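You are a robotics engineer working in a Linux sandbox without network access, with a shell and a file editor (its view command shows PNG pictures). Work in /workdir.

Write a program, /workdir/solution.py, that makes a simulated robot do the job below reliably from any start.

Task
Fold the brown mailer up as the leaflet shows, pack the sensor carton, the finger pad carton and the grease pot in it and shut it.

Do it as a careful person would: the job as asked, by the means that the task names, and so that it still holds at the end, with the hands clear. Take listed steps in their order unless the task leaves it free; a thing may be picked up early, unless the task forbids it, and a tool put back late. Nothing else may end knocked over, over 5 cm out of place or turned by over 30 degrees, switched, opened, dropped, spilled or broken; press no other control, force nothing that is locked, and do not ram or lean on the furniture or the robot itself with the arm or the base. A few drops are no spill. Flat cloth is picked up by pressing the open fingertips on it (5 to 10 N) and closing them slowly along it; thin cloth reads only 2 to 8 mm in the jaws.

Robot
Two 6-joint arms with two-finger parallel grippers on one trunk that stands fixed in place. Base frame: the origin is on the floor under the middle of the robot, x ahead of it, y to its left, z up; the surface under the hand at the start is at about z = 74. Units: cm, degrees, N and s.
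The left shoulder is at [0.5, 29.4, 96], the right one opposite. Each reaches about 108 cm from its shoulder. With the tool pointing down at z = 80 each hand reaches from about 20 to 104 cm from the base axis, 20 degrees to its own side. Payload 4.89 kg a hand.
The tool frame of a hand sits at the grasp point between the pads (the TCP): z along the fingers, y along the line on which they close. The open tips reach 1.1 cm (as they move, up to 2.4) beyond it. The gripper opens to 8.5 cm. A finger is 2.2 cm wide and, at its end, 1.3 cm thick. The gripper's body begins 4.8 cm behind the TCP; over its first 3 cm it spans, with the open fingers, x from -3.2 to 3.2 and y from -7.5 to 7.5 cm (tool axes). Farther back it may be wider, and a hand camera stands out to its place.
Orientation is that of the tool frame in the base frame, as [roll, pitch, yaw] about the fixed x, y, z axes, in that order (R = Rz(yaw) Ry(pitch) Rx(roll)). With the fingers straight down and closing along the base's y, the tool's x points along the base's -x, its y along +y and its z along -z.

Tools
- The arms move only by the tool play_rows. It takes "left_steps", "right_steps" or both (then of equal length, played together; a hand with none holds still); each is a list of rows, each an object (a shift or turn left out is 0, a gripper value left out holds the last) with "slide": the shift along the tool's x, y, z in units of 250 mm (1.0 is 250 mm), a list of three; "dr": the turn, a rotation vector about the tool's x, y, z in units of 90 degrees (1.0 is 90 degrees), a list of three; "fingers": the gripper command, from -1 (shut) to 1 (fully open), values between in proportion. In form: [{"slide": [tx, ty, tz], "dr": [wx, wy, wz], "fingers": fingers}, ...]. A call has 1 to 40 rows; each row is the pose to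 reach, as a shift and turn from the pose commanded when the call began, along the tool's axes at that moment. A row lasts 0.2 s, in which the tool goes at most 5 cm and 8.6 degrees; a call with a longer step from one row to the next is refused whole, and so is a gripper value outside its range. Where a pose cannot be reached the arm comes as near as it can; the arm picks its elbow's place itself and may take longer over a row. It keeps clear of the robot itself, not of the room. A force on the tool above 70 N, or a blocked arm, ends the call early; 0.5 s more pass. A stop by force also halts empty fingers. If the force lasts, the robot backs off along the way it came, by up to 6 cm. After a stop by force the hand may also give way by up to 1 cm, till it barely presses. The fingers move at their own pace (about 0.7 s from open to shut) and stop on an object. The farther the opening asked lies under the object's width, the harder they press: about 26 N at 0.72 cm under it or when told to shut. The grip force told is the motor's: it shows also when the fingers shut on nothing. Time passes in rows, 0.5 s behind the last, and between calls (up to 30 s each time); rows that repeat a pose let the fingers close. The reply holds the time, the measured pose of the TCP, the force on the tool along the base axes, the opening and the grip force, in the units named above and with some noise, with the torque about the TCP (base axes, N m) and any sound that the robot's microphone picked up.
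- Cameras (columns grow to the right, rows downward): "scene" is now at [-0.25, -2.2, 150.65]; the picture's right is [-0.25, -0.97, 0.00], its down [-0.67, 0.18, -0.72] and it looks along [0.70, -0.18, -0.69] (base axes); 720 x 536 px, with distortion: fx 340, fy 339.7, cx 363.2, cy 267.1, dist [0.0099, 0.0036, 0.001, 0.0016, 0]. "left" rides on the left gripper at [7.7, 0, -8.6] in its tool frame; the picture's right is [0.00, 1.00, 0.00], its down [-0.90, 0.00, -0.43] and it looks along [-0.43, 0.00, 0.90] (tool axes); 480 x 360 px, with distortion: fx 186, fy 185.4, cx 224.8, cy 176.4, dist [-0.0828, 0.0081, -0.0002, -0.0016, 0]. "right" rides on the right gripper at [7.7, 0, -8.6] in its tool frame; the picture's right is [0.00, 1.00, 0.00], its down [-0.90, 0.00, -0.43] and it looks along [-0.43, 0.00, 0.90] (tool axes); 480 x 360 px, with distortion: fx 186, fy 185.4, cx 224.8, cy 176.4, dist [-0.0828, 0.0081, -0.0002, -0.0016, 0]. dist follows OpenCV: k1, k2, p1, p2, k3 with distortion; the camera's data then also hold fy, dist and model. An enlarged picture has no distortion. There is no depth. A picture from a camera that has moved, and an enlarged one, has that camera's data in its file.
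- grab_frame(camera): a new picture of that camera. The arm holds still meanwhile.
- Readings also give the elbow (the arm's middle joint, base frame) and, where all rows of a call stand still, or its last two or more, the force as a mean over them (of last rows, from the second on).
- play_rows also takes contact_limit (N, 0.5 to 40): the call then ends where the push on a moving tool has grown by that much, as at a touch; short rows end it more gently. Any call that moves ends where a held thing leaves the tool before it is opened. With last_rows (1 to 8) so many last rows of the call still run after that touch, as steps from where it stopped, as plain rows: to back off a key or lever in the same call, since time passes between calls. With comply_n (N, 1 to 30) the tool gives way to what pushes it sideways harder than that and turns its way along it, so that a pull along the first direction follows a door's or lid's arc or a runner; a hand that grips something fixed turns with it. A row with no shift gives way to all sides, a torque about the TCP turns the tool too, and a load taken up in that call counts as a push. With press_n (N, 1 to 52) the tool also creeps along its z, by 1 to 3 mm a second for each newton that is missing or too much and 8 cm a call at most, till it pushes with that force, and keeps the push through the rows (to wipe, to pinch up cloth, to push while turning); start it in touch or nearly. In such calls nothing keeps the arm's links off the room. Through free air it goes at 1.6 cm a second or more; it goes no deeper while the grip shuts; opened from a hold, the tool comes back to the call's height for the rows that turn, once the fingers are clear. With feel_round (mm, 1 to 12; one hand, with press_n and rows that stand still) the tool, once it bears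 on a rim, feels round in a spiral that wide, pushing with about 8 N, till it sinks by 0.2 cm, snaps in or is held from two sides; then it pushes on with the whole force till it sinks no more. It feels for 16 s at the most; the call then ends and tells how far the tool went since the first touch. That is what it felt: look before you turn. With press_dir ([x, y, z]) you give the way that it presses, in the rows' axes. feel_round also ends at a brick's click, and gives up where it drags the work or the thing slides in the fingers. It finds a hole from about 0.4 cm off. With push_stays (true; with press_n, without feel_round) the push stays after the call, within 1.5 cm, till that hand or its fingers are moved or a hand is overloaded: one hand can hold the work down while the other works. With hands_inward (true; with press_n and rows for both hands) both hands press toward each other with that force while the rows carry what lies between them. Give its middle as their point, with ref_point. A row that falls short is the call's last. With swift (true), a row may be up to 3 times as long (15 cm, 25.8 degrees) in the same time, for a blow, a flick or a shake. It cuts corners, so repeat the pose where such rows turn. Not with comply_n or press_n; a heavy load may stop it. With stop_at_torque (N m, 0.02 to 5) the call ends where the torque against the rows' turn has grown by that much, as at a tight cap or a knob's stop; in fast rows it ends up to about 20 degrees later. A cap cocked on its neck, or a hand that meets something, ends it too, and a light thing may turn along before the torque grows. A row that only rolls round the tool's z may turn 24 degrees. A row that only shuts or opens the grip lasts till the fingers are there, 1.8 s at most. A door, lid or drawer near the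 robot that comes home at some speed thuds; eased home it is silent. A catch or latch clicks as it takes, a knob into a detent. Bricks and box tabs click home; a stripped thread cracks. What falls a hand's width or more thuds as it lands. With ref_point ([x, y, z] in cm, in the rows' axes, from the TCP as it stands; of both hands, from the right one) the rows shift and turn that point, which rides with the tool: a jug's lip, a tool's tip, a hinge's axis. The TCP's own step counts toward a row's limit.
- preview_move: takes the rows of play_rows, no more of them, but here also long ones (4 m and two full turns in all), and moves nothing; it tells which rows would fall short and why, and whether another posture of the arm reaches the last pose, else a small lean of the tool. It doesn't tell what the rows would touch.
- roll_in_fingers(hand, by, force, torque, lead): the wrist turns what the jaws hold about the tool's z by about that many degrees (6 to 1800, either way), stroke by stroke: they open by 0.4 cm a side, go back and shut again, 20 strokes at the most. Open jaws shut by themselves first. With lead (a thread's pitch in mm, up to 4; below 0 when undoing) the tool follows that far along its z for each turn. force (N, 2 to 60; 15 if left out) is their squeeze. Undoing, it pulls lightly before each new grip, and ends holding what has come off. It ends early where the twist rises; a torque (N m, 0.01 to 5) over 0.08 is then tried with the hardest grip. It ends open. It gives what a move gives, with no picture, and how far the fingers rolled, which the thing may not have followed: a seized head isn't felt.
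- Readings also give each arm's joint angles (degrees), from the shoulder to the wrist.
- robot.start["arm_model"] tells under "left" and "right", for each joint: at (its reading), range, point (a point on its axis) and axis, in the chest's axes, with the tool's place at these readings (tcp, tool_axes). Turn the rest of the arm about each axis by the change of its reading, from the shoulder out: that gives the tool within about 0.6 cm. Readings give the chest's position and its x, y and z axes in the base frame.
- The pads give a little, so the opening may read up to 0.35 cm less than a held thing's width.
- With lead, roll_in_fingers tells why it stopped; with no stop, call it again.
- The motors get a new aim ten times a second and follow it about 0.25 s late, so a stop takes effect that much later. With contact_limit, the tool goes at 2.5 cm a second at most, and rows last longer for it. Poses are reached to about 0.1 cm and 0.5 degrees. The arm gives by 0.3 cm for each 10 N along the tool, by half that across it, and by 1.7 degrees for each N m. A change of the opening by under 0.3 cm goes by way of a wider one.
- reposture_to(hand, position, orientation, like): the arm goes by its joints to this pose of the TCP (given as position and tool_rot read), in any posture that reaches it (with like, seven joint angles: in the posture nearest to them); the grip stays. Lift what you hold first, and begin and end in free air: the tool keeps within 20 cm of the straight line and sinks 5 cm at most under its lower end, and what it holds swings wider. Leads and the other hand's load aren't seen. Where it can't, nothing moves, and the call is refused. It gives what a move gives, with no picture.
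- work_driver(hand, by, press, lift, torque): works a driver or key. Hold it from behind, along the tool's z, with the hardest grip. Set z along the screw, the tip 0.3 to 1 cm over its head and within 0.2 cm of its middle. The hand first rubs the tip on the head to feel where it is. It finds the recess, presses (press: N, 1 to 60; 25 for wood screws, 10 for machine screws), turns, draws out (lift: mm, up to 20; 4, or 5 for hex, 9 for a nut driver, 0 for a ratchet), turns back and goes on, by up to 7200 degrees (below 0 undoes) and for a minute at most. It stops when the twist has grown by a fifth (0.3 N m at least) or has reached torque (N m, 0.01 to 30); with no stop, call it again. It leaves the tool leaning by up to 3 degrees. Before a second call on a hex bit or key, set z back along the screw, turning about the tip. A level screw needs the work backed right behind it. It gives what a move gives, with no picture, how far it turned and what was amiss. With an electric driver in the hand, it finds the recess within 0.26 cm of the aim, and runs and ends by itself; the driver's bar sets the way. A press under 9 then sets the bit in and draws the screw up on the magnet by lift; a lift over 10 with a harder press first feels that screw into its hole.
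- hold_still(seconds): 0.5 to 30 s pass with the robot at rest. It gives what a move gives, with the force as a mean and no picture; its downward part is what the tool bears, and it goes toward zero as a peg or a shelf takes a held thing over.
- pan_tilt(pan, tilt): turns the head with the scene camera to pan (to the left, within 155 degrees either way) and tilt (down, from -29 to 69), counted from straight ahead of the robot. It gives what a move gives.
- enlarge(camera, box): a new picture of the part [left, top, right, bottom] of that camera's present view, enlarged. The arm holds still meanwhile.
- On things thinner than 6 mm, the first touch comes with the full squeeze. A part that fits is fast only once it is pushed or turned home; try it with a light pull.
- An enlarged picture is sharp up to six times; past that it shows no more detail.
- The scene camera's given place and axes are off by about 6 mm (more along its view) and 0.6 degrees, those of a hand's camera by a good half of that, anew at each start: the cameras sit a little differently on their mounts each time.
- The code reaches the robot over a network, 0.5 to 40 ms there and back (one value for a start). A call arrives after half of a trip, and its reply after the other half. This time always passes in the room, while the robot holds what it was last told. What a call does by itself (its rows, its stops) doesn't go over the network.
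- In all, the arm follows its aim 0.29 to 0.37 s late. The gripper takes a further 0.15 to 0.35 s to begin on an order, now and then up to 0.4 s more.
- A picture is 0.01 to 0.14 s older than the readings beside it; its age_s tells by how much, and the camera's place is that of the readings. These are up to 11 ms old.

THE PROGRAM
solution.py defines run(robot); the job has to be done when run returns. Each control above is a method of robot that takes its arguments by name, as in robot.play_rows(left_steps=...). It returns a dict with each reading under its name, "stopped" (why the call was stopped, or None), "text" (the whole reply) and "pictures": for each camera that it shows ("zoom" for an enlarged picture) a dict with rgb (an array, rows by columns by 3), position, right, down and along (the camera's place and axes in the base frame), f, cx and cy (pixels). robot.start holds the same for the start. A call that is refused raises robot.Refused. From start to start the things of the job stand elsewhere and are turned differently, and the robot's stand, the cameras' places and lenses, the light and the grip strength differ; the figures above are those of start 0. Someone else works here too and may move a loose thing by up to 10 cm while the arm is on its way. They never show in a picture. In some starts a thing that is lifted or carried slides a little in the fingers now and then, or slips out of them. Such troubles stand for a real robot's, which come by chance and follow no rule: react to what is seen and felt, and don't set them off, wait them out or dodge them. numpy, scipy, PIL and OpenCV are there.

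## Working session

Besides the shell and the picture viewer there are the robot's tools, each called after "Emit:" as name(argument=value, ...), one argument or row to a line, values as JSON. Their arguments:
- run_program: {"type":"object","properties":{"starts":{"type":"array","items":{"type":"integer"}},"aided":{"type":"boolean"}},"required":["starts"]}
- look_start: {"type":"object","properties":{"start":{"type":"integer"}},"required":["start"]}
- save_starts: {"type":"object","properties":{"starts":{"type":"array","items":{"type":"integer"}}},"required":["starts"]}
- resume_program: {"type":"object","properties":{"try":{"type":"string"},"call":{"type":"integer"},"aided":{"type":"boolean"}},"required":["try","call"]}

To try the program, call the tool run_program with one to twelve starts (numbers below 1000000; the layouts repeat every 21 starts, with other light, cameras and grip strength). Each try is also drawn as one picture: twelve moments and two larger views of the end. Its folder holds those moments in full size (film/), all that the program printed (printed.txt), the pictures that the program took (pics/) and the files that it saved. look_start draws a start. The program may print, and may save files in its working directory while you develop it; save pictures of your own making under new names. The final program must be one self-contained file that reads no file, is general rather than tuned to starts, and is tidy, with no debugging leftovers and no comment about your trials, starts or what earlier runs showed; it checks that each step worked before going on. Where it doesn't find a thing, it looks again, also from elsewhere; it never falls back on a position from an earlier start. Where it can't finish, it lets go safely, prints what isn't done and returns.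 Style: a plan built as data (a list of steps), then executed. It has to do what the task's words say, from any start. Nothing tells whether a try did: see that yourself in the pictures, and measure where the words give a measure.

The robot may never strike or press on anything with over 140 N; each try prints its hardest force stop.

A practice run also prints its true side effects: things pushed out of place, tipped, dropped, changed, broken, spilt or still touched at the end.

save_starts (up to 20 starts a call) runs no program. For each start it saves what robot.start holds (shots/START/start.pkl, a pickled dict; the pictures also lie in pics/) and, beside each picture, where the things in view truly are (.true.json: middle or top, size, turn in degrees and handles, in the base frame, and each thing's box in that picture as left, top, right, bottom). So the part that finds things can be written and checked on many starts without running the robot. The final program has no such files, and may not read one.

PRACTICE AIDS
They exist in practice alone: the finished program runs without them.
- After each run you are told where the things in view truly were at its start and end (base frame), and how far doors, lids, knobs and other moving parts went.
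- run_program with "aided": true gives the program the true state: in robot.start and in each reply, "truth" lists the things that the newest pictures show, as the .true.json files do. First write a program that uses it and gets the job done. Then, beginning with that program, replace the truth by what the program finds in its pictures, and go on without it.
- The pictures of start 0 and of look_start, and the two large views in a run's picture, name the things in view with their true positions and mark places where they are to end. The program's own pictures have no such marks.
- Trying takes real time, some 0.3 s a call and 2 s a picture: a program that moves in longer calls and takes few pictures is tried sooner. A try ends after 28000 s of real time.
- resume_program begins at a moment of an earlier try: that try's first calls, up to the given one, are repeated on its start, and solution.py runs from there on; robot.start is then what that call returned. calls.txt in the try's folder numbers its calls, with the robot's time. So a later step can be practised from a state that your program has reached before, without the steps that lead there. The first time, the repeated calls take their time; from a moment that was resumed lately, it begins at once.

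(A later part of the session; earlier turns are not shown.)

```bash
cd /workdir && cat src/f_job.py
```

```text
# ----------------------------------------------------------------------------------------------------------- the job

TRIES = 3
GOOD_FIT, FAIR_FIT = .68, .45
STRICTNESS = {'ear': (.7, .1), 'wing': (0., .7)}  # the least evidence for a crease, and how far another angle may lead
WHOLE_MAILER = np.array([(u, v, z) for u in (-23, 23) for v, z in ((-13, 0), (24, 0), (12, 18))], float)
SIDE_WALL_SPRUNG = {'outer wall': 51, 'wall top': 48, 'inner wall': 64}
CLEAR_OF_FLAPS = np.array([(-7.1, -3.2), (7.1, 5.1)])  # the corners of the floor that the lid's flaps do not sweep
CARRY_HEIGHT = 6.6
LID_CREASES = ('back wall', 'lid', 'tuck flap')
RISING_LID = ((0, 0, 0), (0, 0, 45), (0, 0, 90), (32, 57, -8), (90, -36, 20))  # where these three may come to rest
CLOSING_LID = ((86, -36, 20), (88, -10, 20), (88, -20, 64), (88, 20, 64), (88, 54, 64), (90, 90, 90))
LID_SHUT = {'back wall': 90, 'lid': 90, 'tuck flap': 90}
LID_STANDING = {'back wall': 88, 'lid': -38, 'tuck flap': 20, 'left back ear': -41, 'right back ear': -41}


def cube(centre, half):
    return np.asarray(centre[:3]) + np.array(list(itertools.product((-half, half), (-half, half), (0, 3))))


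def is_inside(place):
    """Whether a point of the mailer's frame lies over its floor."""
    return abs(place[0]) < 8 and abs(place[1]) < 4.6


class Job:
    """What is known of the mailer and the items, and the steps that change it."""

    def __init__(self, robot):
        self.rig = Rig(robot)
        self.frame = self.goal = self.table = self.view = None
        self.near, self.folds, self.grasps = RIGHT, {}, {}

    # Moves in the mailer's frame

    def move(self, side, poses, speed=4.5, spin=8., hold=0):
        stopped = self.rig.move(side, [self.frame.place(pose) for pose in poses], speed, spin, hold)
        if stopped:
            raise Trouble(stopped)

    def travel(self, goals, height):
        goals = {side: within_reach(side, self.frame.place(pose), .5) for side, pose in goals.items()}
        self.rig.travel(goals, self.frame.z + height)

    def force(self, side):
        return self.rig.force(side) @ self.frame.axes

    def pinch(self, side, poses, speed=4.5, hold=3):
        """Moves through poses that shut the fingers on the card."""
        self.move(side, poses, speed, hold=hold)
        show(self, 'pinched')  #D
        if not self.rig.is_gripping(side):
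            raise Trouble('the fingers missed the card')

    def hold_down(self, side, pose, height, force=42., preload=(0, 0, 0)):
        """Leaves a hand pressing on the card, and makes sure that the mailer is still where it was."""
        if not self.rig.is_pressing(side):
            self.travel({side: pose.shifted(UP * 1.3)}, height)
            self.rig.touch(side)
        self.rig.press(side, force, self.frame.axes @ preload)
        if not (self.is_in_place(self.rig.grab(NAMES[side])) or self.is_in_place(self.picture('scene'))):
            raise Trouble('the mailer has been moved')

    def hold_rim(self, side, overhang=0.):
        self.hold_down(side, rim_holder(side, overhang), 9, 22.)

    def let_go(self):
        for side in NAMES:
            if self.rig.is_pressing(side):
                self.rig.let_go(side)

    def stand_back(self, height=9.):
        self.let_go()
        self.travel({side: aside(side) for side in NAMES}, height)

    def go_home(self, *sides):
        goals = {side: home(side) for side in sides}
        away = {side: goal for side, goal in goals.items() if np.linalg.norm(self.rig.aims[side].p - goal.p) > 1}
        if away:
            self.rig.travel(away, TABLE_HEIGHT + 22)

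    def withdraw(self):
        """Puts a held item back, lets go of the card, and takes both hands up and away."""
        rig = self.rig
        for side in NAMES:
            rig.sync(side)
            if side in self.grasps:
                grasp = self.grasps.pop(side)
                if np.linalg.norm(grasp.p - rig.aims[side].p) > 1:
                    rig.travel({side: grasp.shifted(UP * 2.8)}, TABLE_HEIGHT + 19)
                    rig.move(side, [grasp], .4, contact_limit=4.)
            opening = rig.pose(side).opening
            rig.aims[side] = rig.aims[side]._replace(opening=opening)
            if opening > .1 and not rig.is_pressing(side):
                rig.move(side, [rig.aims[side]._replace(opening=min(opening + 2.5, 8.5))], hold=4)
        for side in sorted(NAMES, key=lambda each: (rig.is_pressing(each), -rig.aims[each].opening)):
            if rig.aims[side].tip[2] < TABLE_HEIGHT + 18:
                rig.move(side, [rig.aims[side].backed(5)], 1.)
        self.go_home(*NAMES)

    def recover(self, creases):
        """Gets ready for another go at a step: looks afresh at the mailer and at the step's creases."""
        self.withdraw()
        if self.table is None:
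            return
        self.find_mailer()
        if 'lid' in creases:
            self.recognise_lid(CLOSING_LID if 'tuck flap' in creases else RISING_LID)
        for crease in creases:
            if crease not in LID_CREASES:
                self.remeasure(crease)
        self.find_mailer(list(creases))
        if all(abs(angle) < 15 for angle in self.folds.values()):
            self.arrange()
        self.stand_back(20)

    # Looking

    def survey(self):
        """Finds the flat blank, the free part of the table and the items."""
        rig = self.rig
        views = [rig.view(camera, picture) for camera, picture in rig.lenses.items()]
        self.go_home(*NAMES)
        views += [rig.grab(name) for name in NAMES.values()]
        for bearing in (0, 40, -40, None):
            frame = search_mailer(views, {}, Frame(70, 0, TABLE_HEIGHT, 0), 120, 180)
            fits = [fit_mailer([view], frame, {}) for view in views]
            if max(fit[2] for fit in fits) > .8:
                break
            if bearing is None:
                raise Trouble('the flat mailer is nowhere to be seen')
            views.append(rig.face([70 * cos(bearing), 70 * sin(bearing), TABLE_HEIGHT]))
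        self.frame = max(fits, key=lambda fit: fit[2])[0]
        self.near = near_side(self.frame)
        rig.face([64, (self.frame.y - 22 * self.near) / 2, self.frame.z])
        views.append(rig.zoom('scene', cube(self.frame, 36)))
        top = map_table(views, self.frame)
        bare, region = top & ~footprint(self.frame, {}), distance_to(top) < 6
        sightings = {item: max((find_item(view, item, bare, self.frame.z, region) for view in views),
                               key=lambda sighting: sighting[0]) for item in ITEMS}
        self.table = Table(top, {item: frame for item, (fit, frame) in sightings.items() if fit > GOOD_FIT})
        for item in ITEMS:
            if item not in self.table.items:
                self.look_for(item)
                self.table = Table(top, self.table.items)
        self.goal = choose_work_frame(self.table, self.frame)
        note('survey', self.goal, [round(float(s[0]), 2) for s in sightings.values()])  #D
        show(self, 'survey')  #D

    def picture(self, camera):
        return self.rig.zoom(camera, self.frame.point(WHOLE_MAILER))

    def is_in_place(self, view):
        frame, _, support = fit_mailer([view], self.frame, self.folds, reaches=(.8, .5, .3))
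        show(self, f'held {support:.2f} {math.dist(frame[:2], self.frame[:2]):.2f}')  #D
        return support > .45 and math.dist(frame[:2], self.frame[:2]) < 1.2

    def find_mailer(self, loose=(), camera='scene'):
        """Measures where the mailer is, and the angles of some creases; searches round about if it has been moved."""
        self.view = self.picture(camera)
        frame, folds, support = fit_mailer([self.view], self.frame, self.folds, loose)
        for enough, radius, spin in ((.6, 14, 44), (.45, 40, 180)):
            if support < enough:
                wide = self.rig.zoom('scene', cube(self.frame, 22 + radius))
                start = search_mailer([wide], self.folds, self.frame, radius, spin)
                frame, folds, support = max(fit_mailer([wide], start, self.folds, loose), (frame, folds, support),
                                            key=lambda fit: fit[2])
        if support < .4:
            raise Trouble('the mailer does not look as it should')
        self.frame, self.folds = frame, folds
        show(self, f'found {support:.2f} ' + ' '.join(f'{folds[n]:.0f}' for n in loose))  #D

    def find_blank(self, side):
        """Measures where the flat blank is with the camera of a hand over it, which errs less than the head's."""
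        self.find_mailer(camera=NAMES[side])
        frame, _, support = fit_mailer([self.view], search_mailer([self.view], {}, self.frame, 5, 4), {})
        if support > .4:
            self.frame = frame
        show(self, f'found again {support:.2f}')  #D

    def evidence(self, crease):
        """How well the last view of the mailer bears out each angle of a crease."""
        angles = range(0 if PANELS[crease].parent == 'floor' else -50, 121, 5)
        return {angle: crease_evidence(self.view, self.frame, self.folds, crease, angle) for angle in angles}

    def remeasure(self, crease):
        """Takes the angle of a crease that the last view's lines speak for, unless its silhouette is against it."""
        evidence = self.evidence(crease)

        def merit(angle):
            support = fit_mailer([self.view], self.frame, {**self.folds, crease: angle}, reaches=(.4,))[2]
            return evidence[angle] + 15 * support

        believed = min(evidence, key=lambda angle: abs(angle - self.folds.get(crease, 0.)))
        self.folds[crease] = max(believed, *sorted(evidence, key=evidence.get)[-6:], key=merit)

    def recognise_lid(self, postures):
        """Takes that posture of the back wall, the lid and the tuck flap which the last view speaks for."""
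        card = card_map(self.view, self.table.bare, self.frame)
        fits = [fit_mailer([self.view], self.frame, {**self.folds, **dict(zip(LID_CREASES, angles))}, LID_CREASES)
                for angles in postures]
        note('   lid', *[f'{card_cover(self.view, card, *fit[:2]):.0f}/{fit[2]:.2f}' for fit in fits])  #D
        self.folds = max(fits, key=lambda fit: card_cover(self.view, card, *fit[:2]) + 90 * fit[2])[1]

    def expect(self, angles):
        """Checks by sight that creases stand at their angles."""
        self.folds.update(angles)
        self.find_mailer(list(angles))
        for crease, wanted in angles.items():
            evidence = self.evidence(crease)
            score = max(evidence[angle] for angle in evidence if abs(angle - wanted) <= 18)
            note(f'   ex {crease} {max(evidence, key=evidence.get)} ' + '%.1f/%.1f' % tuple(max(s for a, s in evidence.items() if (abs(a - wanted) > 18) == far) for far in (False, True)))  #D
            least, slack = STRICTNESS.get(crease.split()[-1], (.7, .7))
            if score < max(least, max(evidence.values()) - slack):
                raise Trouble(f'the {crease} is not seen where it should stand')

    def calibrate(self):
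        """Works out how the cameras really sit, from several views of the flat blank."""
        near, views = self.near, []
        self.travel({-near: aside(-near).shifted([-near * 12, 0, 6])}, 20)
        for u, v, z, camera in ((2, 6, 22, (near, 0)), (12, 2, 14, FRONT), (4, 6, 22, (-near, -.2))):
            self.travel({near: tip_at([near * u, v, z], attitude(camera))}, 14)
            self.rig.wait(.5)
            views.append(self.rig.grab(NAMES[near]))
        self.stand_back()
        views += [self.rig.grab(NAMES[-near]), self.picture('scene')]
        cameras, faces = list(self.rig.mounts), mailer_faces({})

        def model(values):
            trial = Frame(*values[:2], self.frame.z, values[2])
            return [trial.point(face) for face in faces], dict(zip(cameras, values[3:].reshape(-1, 6)))

        spread = np.concatenate([[2, 2, 5], *(np.full(6, .8 if camera == 'scene' else .4) for camera in cameras)])
        values, support = fit_outline(views, [view.tone for view in views], model,
                                      [self.frame.x, self.frame.y, self.frame.yaw, *np.zeros(18)], spread,
                                      (2., 1.5, 1., .6, .4, .3, .2, .2))
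        if support < .7:
            raise Trouble('the views of the blank do not agree')
        self.frame, self.rig.mounts = Frame(*values[:2], self.frame.z, values[2]), model(values)[1]
        show(self, f'calibrated {support:.2f} {np.round(values[3:], 2)}')  #D

    def sight(self, item, camera, centre, radius):
        """Looks for an item round a place, and notes where it is if it is seen."""
        view = self.rig.zoom(camera, cube(centre, radius + 4))
        bare = self.table.bare & (self.table.room > 2) & (distance_to(footprint(self.frame, self.folds)) > 2)
        region = (np.linalg.norm(GRID - centre[:2], axis=2) < radius) & (self.table.inside > -3)
        fit, frame = find_item(view, item, bare, self.frame.z, region)
        sighted(self, item, camera, fit, frame)  #D
        seen_well = fit > GOOD_FIT or fit > FAIR_FIT and (math.dist(frame[:2], centre[:2]) < 2
                                                          or is_inside(self.frame.local(frame.origin)))
        if seen_well:
            self.table.items[item] = frame
        return seen_well

    def look_for(self, item):
        """Finds an item with the head's camera, or else with a hand's, from one place after another."""
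        last = self.table.items.pop(item, None)
        self.go_home(*NAMES)
        if last and self.sight(item, 'scene', last, 15) or self.sight(item, 'scene', self.frame, 55):
            return
        spots = [self.frame.point([u, v, 0]) for u in (0, -30, 30, -52, 52) for v in (0, 22)]
        spots = [spot for spot in spots if on_grid(self.table.inside, [spot]) > -6]
        for spot in [last.origin, *spots] if last else spots:
            side = min(NAMES, key=lambda each: np.linalg.norm(spot - arm_base(each)))
            inward = unit((arm_base(side) - spot) * (1, 1, 0))
            pose = tip_at(spot + inward * 14 + UP * 26, attitude(inward, 20))
            if reachable(side, [pose]) and self.table.headroom(hand_balls(pose), self.frame.z) > 0:
                self.go_home(-side)
                self.rig.travel({side: pose}, self.frame.z + 26)
                if self.sight(item, NAMES[side], spot, 24):
                    return
        raise Trouble(f'the {item.name} is nowhere to be seen')

    def locate(self, item, side):
        """Looks for an item with the camera of a hand that is over it, and then everywhere; gives if it was there."""
        there = self.sight(item, NAMES[side], self.where(item), 12)
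        if not there:
            self.look_for(item)
        return there

    def where(self, item):
        if item not in self.table.items:
            self.look_for(item)
        return self.table.items[item]

    def place_of(self, item):
        return self.frame.local(self.where(item).origin)
< truncated lines 289-597 >
...ind_ear(side, end, 125)
            self.travel({side: sweep[0]}, 8)
            self.move(side, sweep[1:], 1.2, hold=2)
            self.rig.wait(4)
            show(self, 'ear over')  #D
            self.move(side, [behind_ear(side, end, 145), back, back.raised(7.5)], 1.2, hold=2)
        self.stand_back()

    def crease_side_wall(self, side):
        """Raises a side wall by its inner half and breaks the two creases of its top."""
        rig, out = self.rig, (side, 0)

        def finger(point):
            return outer_pad(side, point, 5, 5.)

        def on_inner(outer, inner, along=5.6, opening=0., up=.35):
            point = np.array([side * 9.08, -.5, CARD / 2]) + along * spoke(out, outer) + up * spoke(out, inner)
            return outer_pad(side, point, 90 - inner, opening)

        self.hold_down(-side, floor_holder(-side), 8, preload=(side * 4, 0, 0))
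        self.travel({side: beyond_tab(side)}, 9)
        pivot = self.crease_flap(side, (side * 14.52, 0), out, 5.53, out)
        self.travel({side: finger(np.array([side * 20.8, -2.5, 2.]))}, 5)
        self.lift_flap(side, pivot - (0, 2.5, 0), out, 5.33, finger)
        self.move(side, [on_inner(0, 58, 5.7, 5, 3.6), on_inner(0, 66, 5.7, 4, 2.8)], .8, hold=1)
        self.pinch(side, [on_inner(0, 66, 5.6, 3, 1.8)] + [on_inner(0, 66, 5.5, opening, 1.2) for opening in (2, 1, 0)],
                   .8, 4)
        up = ((15, 72), (30, 82), (45, 90), (60, 96), (75, 101), (86, 104))
        self.move(side, [on_inner(*angles) for angles in up], .8, hold=2)
        rig.wait(5)
        show(self, 'up')  #D
        self.pinch(side, [on_inner(outer, 106) for outer in (72, 58, 44)], .8, 1)
        touched = None
        for along in np.arange(5.4, 2.7, -.2):
            self.move(side, [on_inner(44, 106, along)], .5, hold=2)
            push, at = self.force(side) @ spoke(out, 44), self.frame.local(rig.pose(side).p) @ spoke(out, 44)
            if touched is None and push > 4:
                touched = at
            feel.append(f'{(touched or at) - at:.2f}/{push:.0f}')  #D
            if push > 40 or touched is not None and touched - at > np.interp(push, [18, 28], [.55, .75]):
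                break
        note('   push', *feel); feel.clear()  #D
        if touched is None:
            raise Trouble('the side wall gave no resistance')
        rig.wait(4)
        show(self, f'compressed {along:.1f}')  #D
        self.move(side, [on_inner(47, 106, 5.2), on_inner(47, 106, 5.2, 3)], .5, hold=3)
        self.move(side, [on_inner(47, 106, 5.2, 3, 7)], 2., hold=1)
        self.folds.update({f'{NAMES[side]} {name}': angle
                           for name, angle in (('outer wall', 45), ('wall top', 58), ('inner wall', -8))})
        rig.clicked = False
        show(self, 'off')  #D

    def roll_side_wall(self, side):
        """Rolls a creased side wall over the ears between the fingers and works its tab into the floor's slot.

        The tab rides on the floor till it drops in, so the fingers rise as they shut and then draw the wall down.
        """
        rig = self.rig
        self.travel({side: astride_wall(side, 3.4, 45, 4.5, 9)}, 11)
        self.move(side, [astride_wall(side, 3.4, 45, 4.5)], .8, hold=2)
        show(self, 'V')  #D
        for stage in ((3.2, 30, 4.3), (3., 15, 4.), (2.2, 0, 3.6), (1.2, 0, 3.2), (1., 0, 2.2)):
            self.move(side, [astride_wall(side, *stage)], .6, 5., hold=1)
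        show(self, 'astride')  #D
        closing = [astride_wall(side, 1.3, 0, 1.6), astride_wall(side, 1.6, 0, 1.1), round_wall(side, 1.9, .7),
                   round_wall(side, 2.2, 0.)]
        self.move(side, closing, .15, hold=3)
        show(self, f'shut o{rig.pose(side).opening:.2f}')  #D
        if not rig.clicked:
            self.move(side, [round_wall(side, 1.2, 0.)], .15, hold=2)
            show(self, f'down o{rig.pose(side).opening:.2f}')  #D
        self.move(side, [round_wall(side, 2., 3.)], .3, hold=3)
        self.move(side, [round_wall(side, 7., 3.)], 2.)
        show(self, 'open')  #D
        if not rig.clicked:
            self.move(side, [tip_at([side * 8.2, 0, 6.4], attitude(FRONT))], hold=4)
            self.move(side, [tip_at([side * 8.2, 0, 4.75], attitude(FRONT))], .2, hold=3)
            show(self, 'top')  #D

    def has_sprung(self, side):
        """Whether the last view of the mailer shows a side wall as it stands when its tab is free."""
        sprung = {f'{NAMES[side]} {name}': angle for name, angle in SIDE_WALL_SPRUNG.items()}
        return crease_evidence(self.view, self.frame, {**self.folds, **sprung}, *next(iter(sprung.items()))) > 2.5

    def lock_side_wall(self, side):
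        """Rolls a side wall in till its tab clicks. A tab may also ease home unheard; then the wall stays upright."""
        rig = self.rig
        rig.clicked = rig.clicked and not self.has_sprung(side)
        for _ in range(TRIES):
            if not rig.clicked:
                self.hold_down(-side, floor_holder(-side), 8, 22.)
                self.roll_side_wall(side)
        self.folds.update({f'{NAMES[side]} {name}': 90 for name in SIDE_WALL_SPRUNG})
        self.stand_back()
        if not rig.clicked:
            self.find_mailer()
            if self.has_sprung(side):
                raise Trouble("the side wall's tab does not hold")

    def check_side_walls(self):
        for side in filter(self.has_sprung, NAMES):
            self.lock_side_wall(side)
            self.expect({f'{NAMES[side]} outer wall': 90})
        self.folds.update(zip(LID_CREASES, CLOSING_LID[0]))

    # Packing

    def pack(self, item, u, end=None):
        """Puts an item in at u and, to make room for the fingers that bring the next, drags it on to an end."""
        self.put_in(item, u)
        self.stand_back(14)
        self.find_mailer()
        if end is None:
            self.see_inside(item, self.near)
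        else:
            self.drag(item, (end, .4))

    def put_in(self, item, u):
        """Puts an item on the mailer's floor at u."""
        for tolerance in (1.5, 1.5, 1.5, 2., 2.5, 3., 3.5, 4., 4.):
            place = self.place_of(item)
            show(self, f'at {np.round(place[:2], 1)}')  #D
            if math.dist(place[:2], (u, .4)) < tolerance:
                return
            side = self.pick(item, upright=True)
            if side is None and is_inside(self.place_of(item)):
                return
            if side is None:
                self.set_free(item)
                continue
            start, place = self.rig.aims[side], self.place_of(item)
            over, out = start.p[2] - self.frame.z + CARD + .05 + CARRY_HEIGHT, np.sign(place[0])
            above, before, *detours = (self.frame.place(Pose(np.array([*spot, over]), attitude(FRONT), 0.))
                                       for spot in ((u, .4), (u, -5), (out * 18, -1), (out * 23, 1), (out * 22, -9)))
            way = [start.shifted(UP * CARRY_HEIGHT)] if is_inside(place) else (
                self.clear_way(side, start, before, CARRY_HEIGHT, detours))
            if way is None:
                raise Trouble(f'there is no way to carry the {item.name}')
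            self.carry(side, item, way + [above, above.shifted(-UP * CARRY_HEIGHT)])
        raise Trouble(f'the {item.name} does not stay in the mailer')

    def drag(self, item, goal):
        """Drags a packed item to a place under the fingertips of that end's hand; the other one holds the mailer."""
        side = RIGHT if goal[0] > 0 else LEFT
        for force in (7., 7., 10., 14., None):
            self.see_inside(item, side)
            place = self.place_of(item)[:2]
            show(self, f'drag {np.round(place, 1)} to {np.round(goal, 1)}')  #D
            if math.dist(place, goal) < .5:
                break
            if force is None:
                raise Trouble(f'the {item.name} does not slide')
            self.hold_rim(-side, .4)
            over = tip_at([place[0] - side * 1.1, place[1], 4.9], attitude(FRONT))
            self.move(side, [over.raised(9)], hold=4)
            self.move(side, [over], 2.5, hold=1)
            self.rig.drag(side, self.frame.axes[:, :2] @ (goal - place), force)
            show(self, 'dragged')  #D
        self.stand_back(14)

    def see_inside(self, item, side):
        """Makes sure, with the camera of a hand over the mailer, that an item lies in it."""
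        lookout = tip_at([side * 2, 1, 13], attitude(FRONT), 8.5)
        for _ in range(TRIES):
            if np.linalg.norm(self.rig.aims[side].p - self.frame.point(lookout.p)) > .5:
                self.travel({side: lookout}, 13)
            there = self.locate(item, side)
            if not is_inside(self.place_of(item)):
                break
            if there:
                return
            self.go_home(-side)
        raise Trouble(f'the {item.name} is not seen in the mailer')

    def gather(self):
        """Sees that all items lie in the mailer, and draws them clear of where the lid's flaps come down."""
        for item in ITEMS:
            self.see_inside(item, self.near)
            show(self, f'lies {np.round(self.place_of(item)[:2], 1)}')  #D
        self.stand_back(14)
        for item in ITEMS:
            askew = 0. if item.round else self.where(item).yaw - self.frame.yaw
            half = abs(turn(UP, askew)[:2, :2]) @ (item.width / 2, item.length / 2)
            place = self.place_of(item)[:2]
            goal = np.clip(place, CLEAR_OF_FLAPS[0] + half, CLEAR_OF_FLAPS[1] - half)
            if math.dist(place, goal) > .5:
                self.drag(item, goal)

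    # Shutting

    def hand_over(self, side):
        """This hand takes the upright lid from the other one."""
        ready = on_lid(side, 3.)
        self.move(side, [ready.backed(8).shifted([side * 6, 0, 0]), ready.backed(7.5), ready], 2., hold=1)
        self.pinch(side, [on_lid(side)], hold=4)
        self.move(-side, [on_lid(-side, 3.)], hold=3)
        self.move(-side, [on_lid(-side, 3.).backed(7.5), on_lid(-side).backed(8).shifted([-side * 10, 0, 0])], 2.)

    def bend_wing(self, side):
        first, last = behind_wing(side, 0), behind_wing(side, 75)
        self.rig.move(side, [self.rig.aims[side].raised(self.frame.z + 10)], 3.)
        self.move(side, [first.shifted([side * du, dv, dz]) for du, dv, dz in ((5, -3, 2), (3.5, 1, 0), (0, 1, 0))], 3.,
                  hold=1)
        self.move(side, [behind_wing(side, angle) for angle in [*range(0, 136, 15), 151]], .8, hold=1)
        self.rig.wait(8)
        show(self, 'wing over')  #D
        self.move(side, [behind_wing(side, angle) for angle in (135, 115, 95)] + [last, last.shifted([side * 6, -2, 2])],
                  1.5, hold=1)

    def fold_lid_flaps(self):
        """Holds the lid upright with one hand while the other bends a wing, then bends the tuck flap."""
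        side = self.near
        self.find_mailer()
        self.hold_rim(-side, .4)
        self.take_lid(side, 3., on_lid(side))
        self.let_go()
        for each in (-side, side):
            self.bend_wing(each)
            self.hand_over(each)
        self.folds.update({'lid': 0, 'tuck flap': 0, 'left lid wing': 88, 'right lid wing': 88})
        self.hold_rim(-side, .5)
        self.move(side, [on_lid(side, .9)], hold=2)
        self.move(side, [on_tuck(side, 90, 0, .9)], .8, 5., hold=1)
        self.pinch(side, [on_tuck(side, 90, 0)])
        self.move(side, [on_tuck(side, 90 - 5 * k, 12 * k) for k in range(1, 11)], 1.5, hold=1)
        self.rig.wait(6)
        show(self, 'tuck over')  #D
        self.move(side, [on_tuck(side, 40 + 6 * k, 120 - 10 * k) for k in range(1, 6)], 1.5, hold=1)
        self.move(side, [on_tuck(side, 70, 70, 4.)], hold=3)
        self.move(side, [on_tuck(side, 70, 70, 4.).backed(6.2)], 1.5, hold=1)
        self.travel({side: aside(side)}, 22)
        self.let_go()

    def shut_lid(self):
        """Swings the lid down, squeezes the tuck flap so that it passes inside the front wall, and presses it home."""
        side, start = self.near, min(self.folds['back wall'] + self.folds['lid'], 140)

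        def behind(lid, opening=8.4):
            return behind_lid(side, lid, np.interp(lid, [60, 110], [1.2, 3.]),
                              np.interp(lid, [110, 125, 143], [-5, -12, -20]), opening)

        def ease(poses, speed, spin, hold):
            self.move(side, poses, speed, spin, hold)
            show(self, 'shutting')  #D
            if np.linalg.norm(self.force(side)) > 8:
                raise Trouble('the lid has caught on something')

        self.hold_rim(-side)
        self.travel({side: behind(start).shifted(spoke((0, 1), start - 90) * 1.5)}, 22)
        ease([behind(lid) for lid in np.linspace(start, max(start, 125), 9)], 1.5, 8., 1)
        ease([behind(143)], 1., 8., 1)
        ease([behind(143, opening) for opening in (7.5, 6.5, 5.7, 5.2)], 1., 8., 3)
        for lid, tuck, down in ((143, 64, 3.2), (143, 80, 2.9), (143, 98, 2.6), (144, 116, 2.3), (152, 116, 2.2),
                                (160, 114, 1.9), (165, 109, 1.7)):
            ease([across_corner(side, lid, tuck, 3., down)], .4, 4., 2)
        for lid, lean in ((167, 20), (171, 5), (176, -8), (180, -10)):
            ease([behind_lid(side, lid, 2.5, lean, 4.5)], .5, 5., 2)
        self.rig.wait(8)
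        self.rig.let_go(side)
        self.stand_back(12)

    def expect_shut(self, angles):
        """Looks at the lid from one side, since the head sees a lid that is ajar within the outline of a shut one."""
        self.folds.update(angles)
        self.find_mailer()
        side = max(NAMES, key=lambda each: on_grid(self.table.room, [self.frame.point([-each * 22, 0, 0])]))
        self.travel({side: tip_at([side * 13, 2, 13], attitude(FRONT, 25, [side, 0]))}, 14)
        view = self.rig.grab(NAMES[side])
        self.stand_back(14)
        card = card_map(view, self.table.bare, self.frame)
        covers = {lid: card_cover(view, card, self.frame, {**self.folds, 'lid': lid}) for lid in range(30, 91, 5)}
        frame = fit_mailer([view], self.frame, self.folds)[0]
        ajar, shut = (crease_evidence(view, frame, self.folds, 'lid', lid) for lid in (78, 86))
        note('   covers', side, *[f'{c:.0f}' for c in covers.values()], f'lines {ajar:.1f} {shut:.1f}')  #D
        if max(covers.values()) > covers[90] + 12 or ajar > shut - 1:
            raise Trouble('the lid does not stay down')

    def square_front(self):
        """Pushes the front wall upright again, which the tuck flap has bent outward on its way in."""
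        side = self.near
        self.hold_rim(-side)
        ready, home_in = (pushing(np.array([side * 3, v, 3.8]), (0, -1, 0), attitude(FRONT)) for v in (-7., -5.))
        self.travel({side: ready}, 9)
        show(self, 'ready')  #D
        self.rig.move(side, [self.frame.place(home_in)], .15, hold=8)
        show(self, 'squared')  #D
        self.rig.wait(3)
        self.move(side, [ready], .5, hold=1)
        show(self, 'off')  #D
        self.stand_back(12)
```

```bash
cd /workdir && sed -n 288,598p src/f_job.py
```

```text
        return self.frame.local(self.where(item).origin)

    # Handling the items

    def obstacles(self, item=None, folds=None):
        """Balls that stand for the raised parts of the mailer and, if an item is named, for the other items."""
        card = np.vstack(mailer_faces(folds or self.folds))
        balls = [[*point, .1] for point in self.frame.point(card[card[:, 2] > 1])] + [[0, 0, 0, 0]]
        for other, place in self.table.items.items():
            if item not in (None, other):
                balls += [[*place.point([u * (other.width / 2 - 1.1), v * (other.length / 2 - 1.1), 1.1]), 1.2]
                          for u in (-1, 1) for v in (-1, 0, 1)]
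        return np.array(balls)

    def pick(self, item, upright=False):
        """Takes an item in the fingers, even one that lies on its side; gives the hand, or None if none reaches it."""
        rig, watching, aimed_at = self.rig, None, None
        for _ in range(4 * TRIES):
            frame = self.where(item)
            if aimed_at is None or math.dist(frame[:2], aimed_at[:2]) > .5:
                grasp = choose_grasp(item, frame, self.table, self.obstacles(item), upright)
                aimed_at = frame if watching else None
            if grasp is None:
                return None
            side, pose = grasp
            above = pose.backed(10)
            if side != watching or len(stepped(rig.aims[side], [above], 3., 45.)) > 1:
                self.go_home(-side)
                rig.travel({side: above._replace(opening=8.5)}, self.frame.z + 19)
            else:
                rig.move(side, [above, pose.backed(3.2)], 3., hold=1)
                if not rig.move(side, [pose], .5, contact_limit=6.):
                    rig.move(side, [pose._replace(opening=0.)], hold=6)
                    grip = rig.pose(side).opening
                    show(self, f'gripped {grip:.2f}')  #D
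                    if grip > item.width - .6 or abs(grip - item.height) < .4:
                        self.grasps[side] = rig.aims[side]
                        return side
                rig.move(side, [rig.aims[side]._replace(opening=pose.opening)], hold=4)
                rig.move(side, [above], 3., hold=2)
                aimed_at = None
            watching = side if self.locate(item, side) else None
        raise Trouble(f'the {item.name} could not be gripped')

    def carry(self, side, item, poses):
        """Carries the held item through poses, sets it down at the last, and looks where it has ended up."""
        rig, frame = self.rig, self.table.items[item]
        poses = [pose._replace(opening=0.) for pose in poses]
        stopped = rig.move(side, [*poses[:-1], poses[-1].shifted(UP * 2.8)], 3.5, hold=1, carrying=True)
        if rig.has_load(side):
            if stopped:
                raise Trouble(stopped)
            rig.move(side, [poses[-1]], .4, hold=1, carrying=True, contact_limit=4.)
            show(self, f'set down {rig.pose(side).opening:.2f} {rig.aims[side].p[2] - poses[-1].p[2]:.2f}')  #D
        else:
            print(f'The {item.name} has slipped from the fingers.')
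            note('SLIP', item.name)  #D
        del self.grasps[side]
        hand = rig.aims[side]._replace(opening=max(rig.pose(side).opening, item.width) + .6)
        rig.move(side, [hand], hold=5)
        clear, above = (lifted(side, hand, self.frame.z + height) for height in (8, 13))
        rig.move(side, [clear, above._replace(opening=8.5)], 3., hold=3)
        self.table.items[item] = Frame(*hand.p[:2], frame.z, frame.yaw)
        self.locate(item, side)

    def clear_way(self, side, start, end, lift, detours=()):
        """A low way for a hand with an item that stays over the table, clear of the mailer and of what stands there."""
        card, ways = np.vstack([self.obstacles(), arm_balls(-side, self.rig.aims[-side])]), []
        routes = [(lift, [])] + [(lift, [pose]) for pose in detours] + [(12., []), (19., [])]
        for first, (height, via) in itertools.product((start, start.backed(6)), routes):
            corners = [lifted(side, pose, start.tip[2] + height) for pose in (first, *via, end)]
            way = [first, corners[0], *(pose for a, b in zip(corners, corners[1:]) for pose in crossing(side, a, b)), end]
            rows, rising = stepped(start, way, 3.), len(stepped(start, way[:2], 3.))
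            loads = np.array([[*row.tip + UP * 2.6, 3.4] for row in rows])
            if (reachable(side, rows, .2) and gap(loads[rising - 1:], card) > 0
                    and all(gap(arm_balls(side, row), card) > 0 for row in rows)):
                cost = (2 * shortfall(self.table.headroom(loads[len(rows) // 4:], self.frame.z), 0.)
                        + shortfall(on_grid(self.table.inside, loads).min(), 5.) + .5 * (height - lift))
                if cost == 0:
                    return way
                ways.append((cost, way))
        return min(ways, key=lambda each: each[0])[1] if ways else None

    def park(self, item, taken):
        """Sets an item down away from the taken cells, where an upright hand reaches it; gives if it got there."""
        side = self.pick(item)
        if side is None:
            raise Trouble(f'the {item.name} is out of reach')
        start, frame = self.rig.aims[side], self.table.items[item]
        spot = np.append(choose_parking(item, self.table, side, taken), frame.z)
        for spin in (0, 30, -30, 60, -60, 90, -90):
            R = turn(UP, spin)
            way = self.clear_way(side, start, Pose(spot + R @ (start.p - frame.origin), R @ start.R, 0.), 4.)
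            if way:
                self.carry(side, item, way)
                return math.dist(self.where(item)[:2], spot[:2]) < 2.5
        raise Trouble(f'there is no way to move the {item.name}')

    def set_free(self, item):
        """Gets an item to where an upright hand can take it: from close by the mailer it is dragged, else carried."""
        taken = footprint(self.frame, self.folds)
        near = on_grid(distance_to(taken), [self.where(item)]) < 6
        choice = near and choose_drag(item, self.where(item), self.table, taken, self.obstacles(item))
        if not choice:
            self.park(item, distance_to(taken) < 4)
            return
        side, pose, shift = choice
        self.go_home(-side)
        self.rig.travel({side: pose.shifted(UP * 4.5)}, self.frame.z + 22)
        self.rig.drag(side, shift, 8.)
        show(self, f'set free {np.round(shift @ self.frame.axes, 1)}')  #D
        self.rig.move(side, [lifted(side, self.rig.aims[side], self.frame.z + 13)._replace(opening=0.)], 3.)
        self.look_for(item)

    def arrange(self):
        """Moves the items that are in the way, and slides the blank to where it will be folded."""
        parked = []
        for _ in range(4 * TRIES):
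            there = math.dist(self.frame[:2], self.goal[:2]) < 1.2 and abs(wrap(self.frame.yaw - self.goal.yaw)) < 3
            path, side, pose = ([self.frame], None, None) if there else choose_slide(self.table, self.frame, self.goal)
            taken = distance_to(footprint(self.goal, {})) < 4.5
            taken |= np.any([footprint(frame, {}) for frame in path], 0)
            to_move = [item for item in ITEMS
                       if on_grid(distance_to(taken), [self.where(item)]) < (1 if item in parked else 5)]
            if to_move:
                if self.park(to_move[0], taken):
                    parked.append(to_move[0])
            elif there:
                return
            else:
                self.slide(side, pose, path)
        raise Trouble('the blank does not stay where it can be folded')

    def bring_near(self):
        """Moves those items that could not be taken upright once the lid stands in the way."""
        for item in ITEMS:
            for _ in range(TRIES):
                if (choose_grasp(item, self.where(item), self.table, self.obstacles(item, LID_STANDING), True)
                        or self.park(item, distance_to(footprint(self.frame, {})) < 4.5)):
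                    break
        self.arrange()

    def slide(self, side, pose, path):
        """Drags the blank along a path of frames under the fingertips, unless it has been moved meanwhile."""
        rig, planned = self.rig, self.frame
        self.go_home(-side)
        self.travel({side: pose.raised(14)}, 20)
        self.find_blank(side)
        if math.dist(planned[:2], self.frame[:2]) > 2.5 or abs(wrap(planned.yaw - self.frame.yaw)) > 5:
            return
        self.move(side, [pose.shifted(UP * 1.2)], 3., hold=1)
        rig.touch(side)
        options = rig.pressing(side, 20.)
        rig.move(side, [rig.aims[side]], hold=3, **options)
        depth = rig.aims[side].p[2] - self.frame.place(pose).p[2]
        rig.move(side, [frame.place(pose).shifted(UP * depth) for frame in path], 1.2, 5., hold=1, **options)
        self.frame = min(path, key=lambda frame: np.linalg.norm(frame.point(pose.p) - rig.aims[side].p))
        rig.let_go(side)
        show(self, 'slid')  #D
        self.move(side, [pose.raised(20)], hold=2)
        self.find_blank(side)

    # Folding

    def feel_edge(self, side, level, beyond):
        """Skims a finger over the table toward a flat flap's edge; gives how far out of place that is, or None.

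        beyond gives the hand's pose for a distance beyond the edge and a height.
        """
        self.move(side, [beyond(.9, .5)], 1.5, hold=2)
        self.rig.sync(side)
        height = .03
        for distance in (.7, .45, *np.arange(-.25, -1.3, -.2)):
            self.move(side, [beyond(distance, height)], .3, hold=2)
            force = self.force(side)
            clearance = self.rig.pose(side).p[2] - self.frame.place(beyond(0, 0)).p[2]
            feel.append(f'{clearance:.2f}/{force[2]:.0f}')  #D
            if distance < 0 and force @ level > 3:
                return distance + force @ level / 30
            height = max(-.25, height + (force[2] / 40 if force[2] > 1.5 else .02 - clearance))
        return None

    def crease_flap(self, side, hinge, out, length, camera=FRONT):
        """Bends a flat flap by friction on its edge, so that it stays ajar; gives its crease's place as felt."""
        hinge, level = np.array([*hinge, 0.]), spoke(out, 0)

        def finger(point):
            return pushing(point, level, attitude(camera))

        def beyond(distance, height):
            return finger(hinge + level * (length + distance) + UP * height)

        edge = self.feel_edge(side, level, beyond)
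        note('   feel', *feel); feel.clear()  #D
        if edge is None:
            return hinge
        pivot, radius = hinge + level * edge, length - .4
        for _ in range(TRIES):
            self.move(side, [finger(pivot + level * radius - UP * .03)], hold=2)
            note(f'   bite {self.force(side) @ level:.1f}')  #D
            radius -= max(0., 9 - self.force(side) @ level) / 30
            arc = [finger(pivot + spoke(out, angle) * radius - UP * .03)
                   for angle in (0, 0, 1.5, 3.5, 6, 9, 13, 18, 24, 30, 36, 42)]
            self.move(side, arc, hold=2)
            show(self, f'42 {edge:.2f} {self.force(side) @ spoke(out, 42):.1f}')  #D
            bent = self.force(side) @ spoke(out, 42) > 2
            self.move(side, [arc[-1].shifted(level * 1.2 - UP * .8), beyond(edge + .7, 1.), beyond(edge + .6, .3)], 1.,
                      hold=1)
            if bent:
                break
            self.move(side, [beyond(edge + .5, .03)], .15, hold=1)
            radius -= .1
        return pivot

    def lift_flap(self, side, pivot, out, length, finger, drift=(0, 0)):
        """Gets under a flap that is ajar and lifts it to 50 degrees.

        finger gives the hand's pose for a point of contact. The result gives the pose for any angle of the flap.
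        """
        def under(angle):
            centre = pivot + np.array([*drift, 0]) * np.clip((angle - 70) / 50, 0, 1)
            point = centre + spoke(out, angle) * (length - np.interp(angle, [30, 50], [.25, 0]) - (angle > 90))
            sink = np.interp(angle, [45, 90], [.7, 1]) if angle <= 90 else np.interp(angle, [90, 180], [0, .15])
            return finger(np.append(point[:2], max(.12, point[2] - sink)))

        self.move(side, [under(0).shifted(spoke(out, 0) * .8)], 1.5, hold=1)
        self.move(side, [under(angle) for angle in (0, 8, 13, 18, 24, 30, 36, 43, 50)], .7, hold=3)
        show(self, '50')  #D
        return under

    def take_lid(self, side, u, grip, to_wall=86.):
        """Pinches the tuck flap, stands the lid upright by it, and slides the fingers down to a grip on the lid."""
        wall = self.folds.get('back wall', 0.)
        lid = wall + self.folds.get('lid', 0.)
        lean = 90 - lid - self.folds['tuck flap']

        def on_flap(part, opening=0., short=1.4):
            angles = wall + (to_wall - wall) * part, lid + (92 - lid) * part + 12 * sin(180 * part)
            return over_ridge(side, u, *angles, -short, lean * (1 - part), opening)

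        above = on_flap(0, 7., 6.5)
        self.travel({side: above}, above.tip[2] + 1)
        self.move(side, [on_flap(0, 7.)], 1.5, hold=1)
        self.pinch(side, [on_flap(0, opening) for opening in (5, 3, 1.5, 0)])
        self.move(side, [on_flap(part) for part in np.linspace(0, 1, 11)], 1.8, hold=1)
        show(self, 'upright')  #D
        self.move(side, [on_flap(1, .9)], hold=2)
        show(self, 'opened')  #D
        self.move(side, [grip._replace(opening=.9)], .8, 5., hold=1)
        self.pinch(side, [grip])

    def raise_back_wall(self):
        """Lifts the lid by its tuck flap, then folds the back wall far over, since its crease springs back."""
        side = self.near

        def finger(point):
            return pushing(point, (0, 1, 0), attitude(FRONT))

        def lid(wall, angle, opening=0.):
            return over_ridge(side, 1., wall, angle, 1.5, 90. - angle, opening)

        flat = self.folds.get('back wall', 0.) < 15
        self.travel({side: finger(np.array([side, 26., 2.])) if flat else aside(side)}, 12)
        self.hold_down(-side, standing(-side * 4.5, -3, attitude(FRONT, 35, [-side * .7, -1])), 9, preload=(0, -4, 0))
        if flat:
            under = self.lift_flap(side, self.crease_flap(side, (side, 20.25), (0, 1), 4.85), (0, 1), 4.85, finger)
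            self.move(side, [under(angle) for angle in [*range(58, 135, 8), 135]], .8, hold=3)
            self.move(side, [under(110), under(85), under(60)], 1.8)
            self.folds.update({'back wall': 0., 'lid': 0., 'tuck flap': 90.})
        if self.folds['lid'] < 25:
            self.take_lid(side, 1., lid(90, 90))
        else:
            buckled = self.folds['back wall']
            self.take_lid(side, 1., lid(buckled, 90), buckled)
            self.move(side, [lid(wall, 90) for wall in np.linspace(buckled, 90, 6)], .8, hold=2)
            show(self, 'unbuckled')  #D
        over = ((95, 85), (105, 80), (120, 78), (135, 80), (148, 84), (157, 87), (165, 89))
        self.move(side, [lid(*angles) for angles in over], .8, hold=2)
        self.rig.wait(8)
        show(self, 'over')  #D
        self.move(side, [lid(*angles) for angles in ((150, 85), (130, 77), (112, 70), (98, 64))], 1.2)
        self.move(side, [lid(98, 64, 4.)], hold=3)
        self.move(side, [lid(98, 64, 4.).backed(8)], 1.5)
        self.folds.update(LID_STANDING)
        self.let_go()
        self.travel({side: aside(side)}, 22)
        self.stand_back()

    def raise_front_wall(self):
        side = self.near

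        def finger(point):
            return pushing(point, (0, -1, 0), attitude(FRONT))

        self.travel({side: finger(np.array([side * 7.6, -8, 5.]))}, 9)
        self.hold_down(-side, standing(-side * 3.5, 2.7, attitude(FRONT, 33, [-side, -.15])), 9, preload=(0, 4, 0))
        pivot = self.crease_flap(side, (side * 2.6, -5.1), FRONT, 5.2)
        under = self.lift_flap(side, pivot, FRONT, 5.2, finger, (side * 4, 0))
        self.move(side, [under(angle) for angle in [*range(58, 157, 8), 157]], .8, hold=3)
        self.rig.wait(7)
        show(self, 'over')  #D
        self.move(side, [under(angle) for angle in (150, 130, 110, 90, 70)] + [under(70).raised(8)], 1.5)
        self.folds.update({'left front ear': -32, 'right front ear': -32})
        self.stand_back()

    def fold_ears(self, side):
        """Bends both ears at one end far inward, so that they spring back to square."""
        self.hold_down(-side, flap_holder(-side), 8)
        for end in (1, -1):
            sweep, back = ear_sweep(side, end), behind_ear(side, end, 125)
            self.travel({side: sweep[0]}, 8)
```

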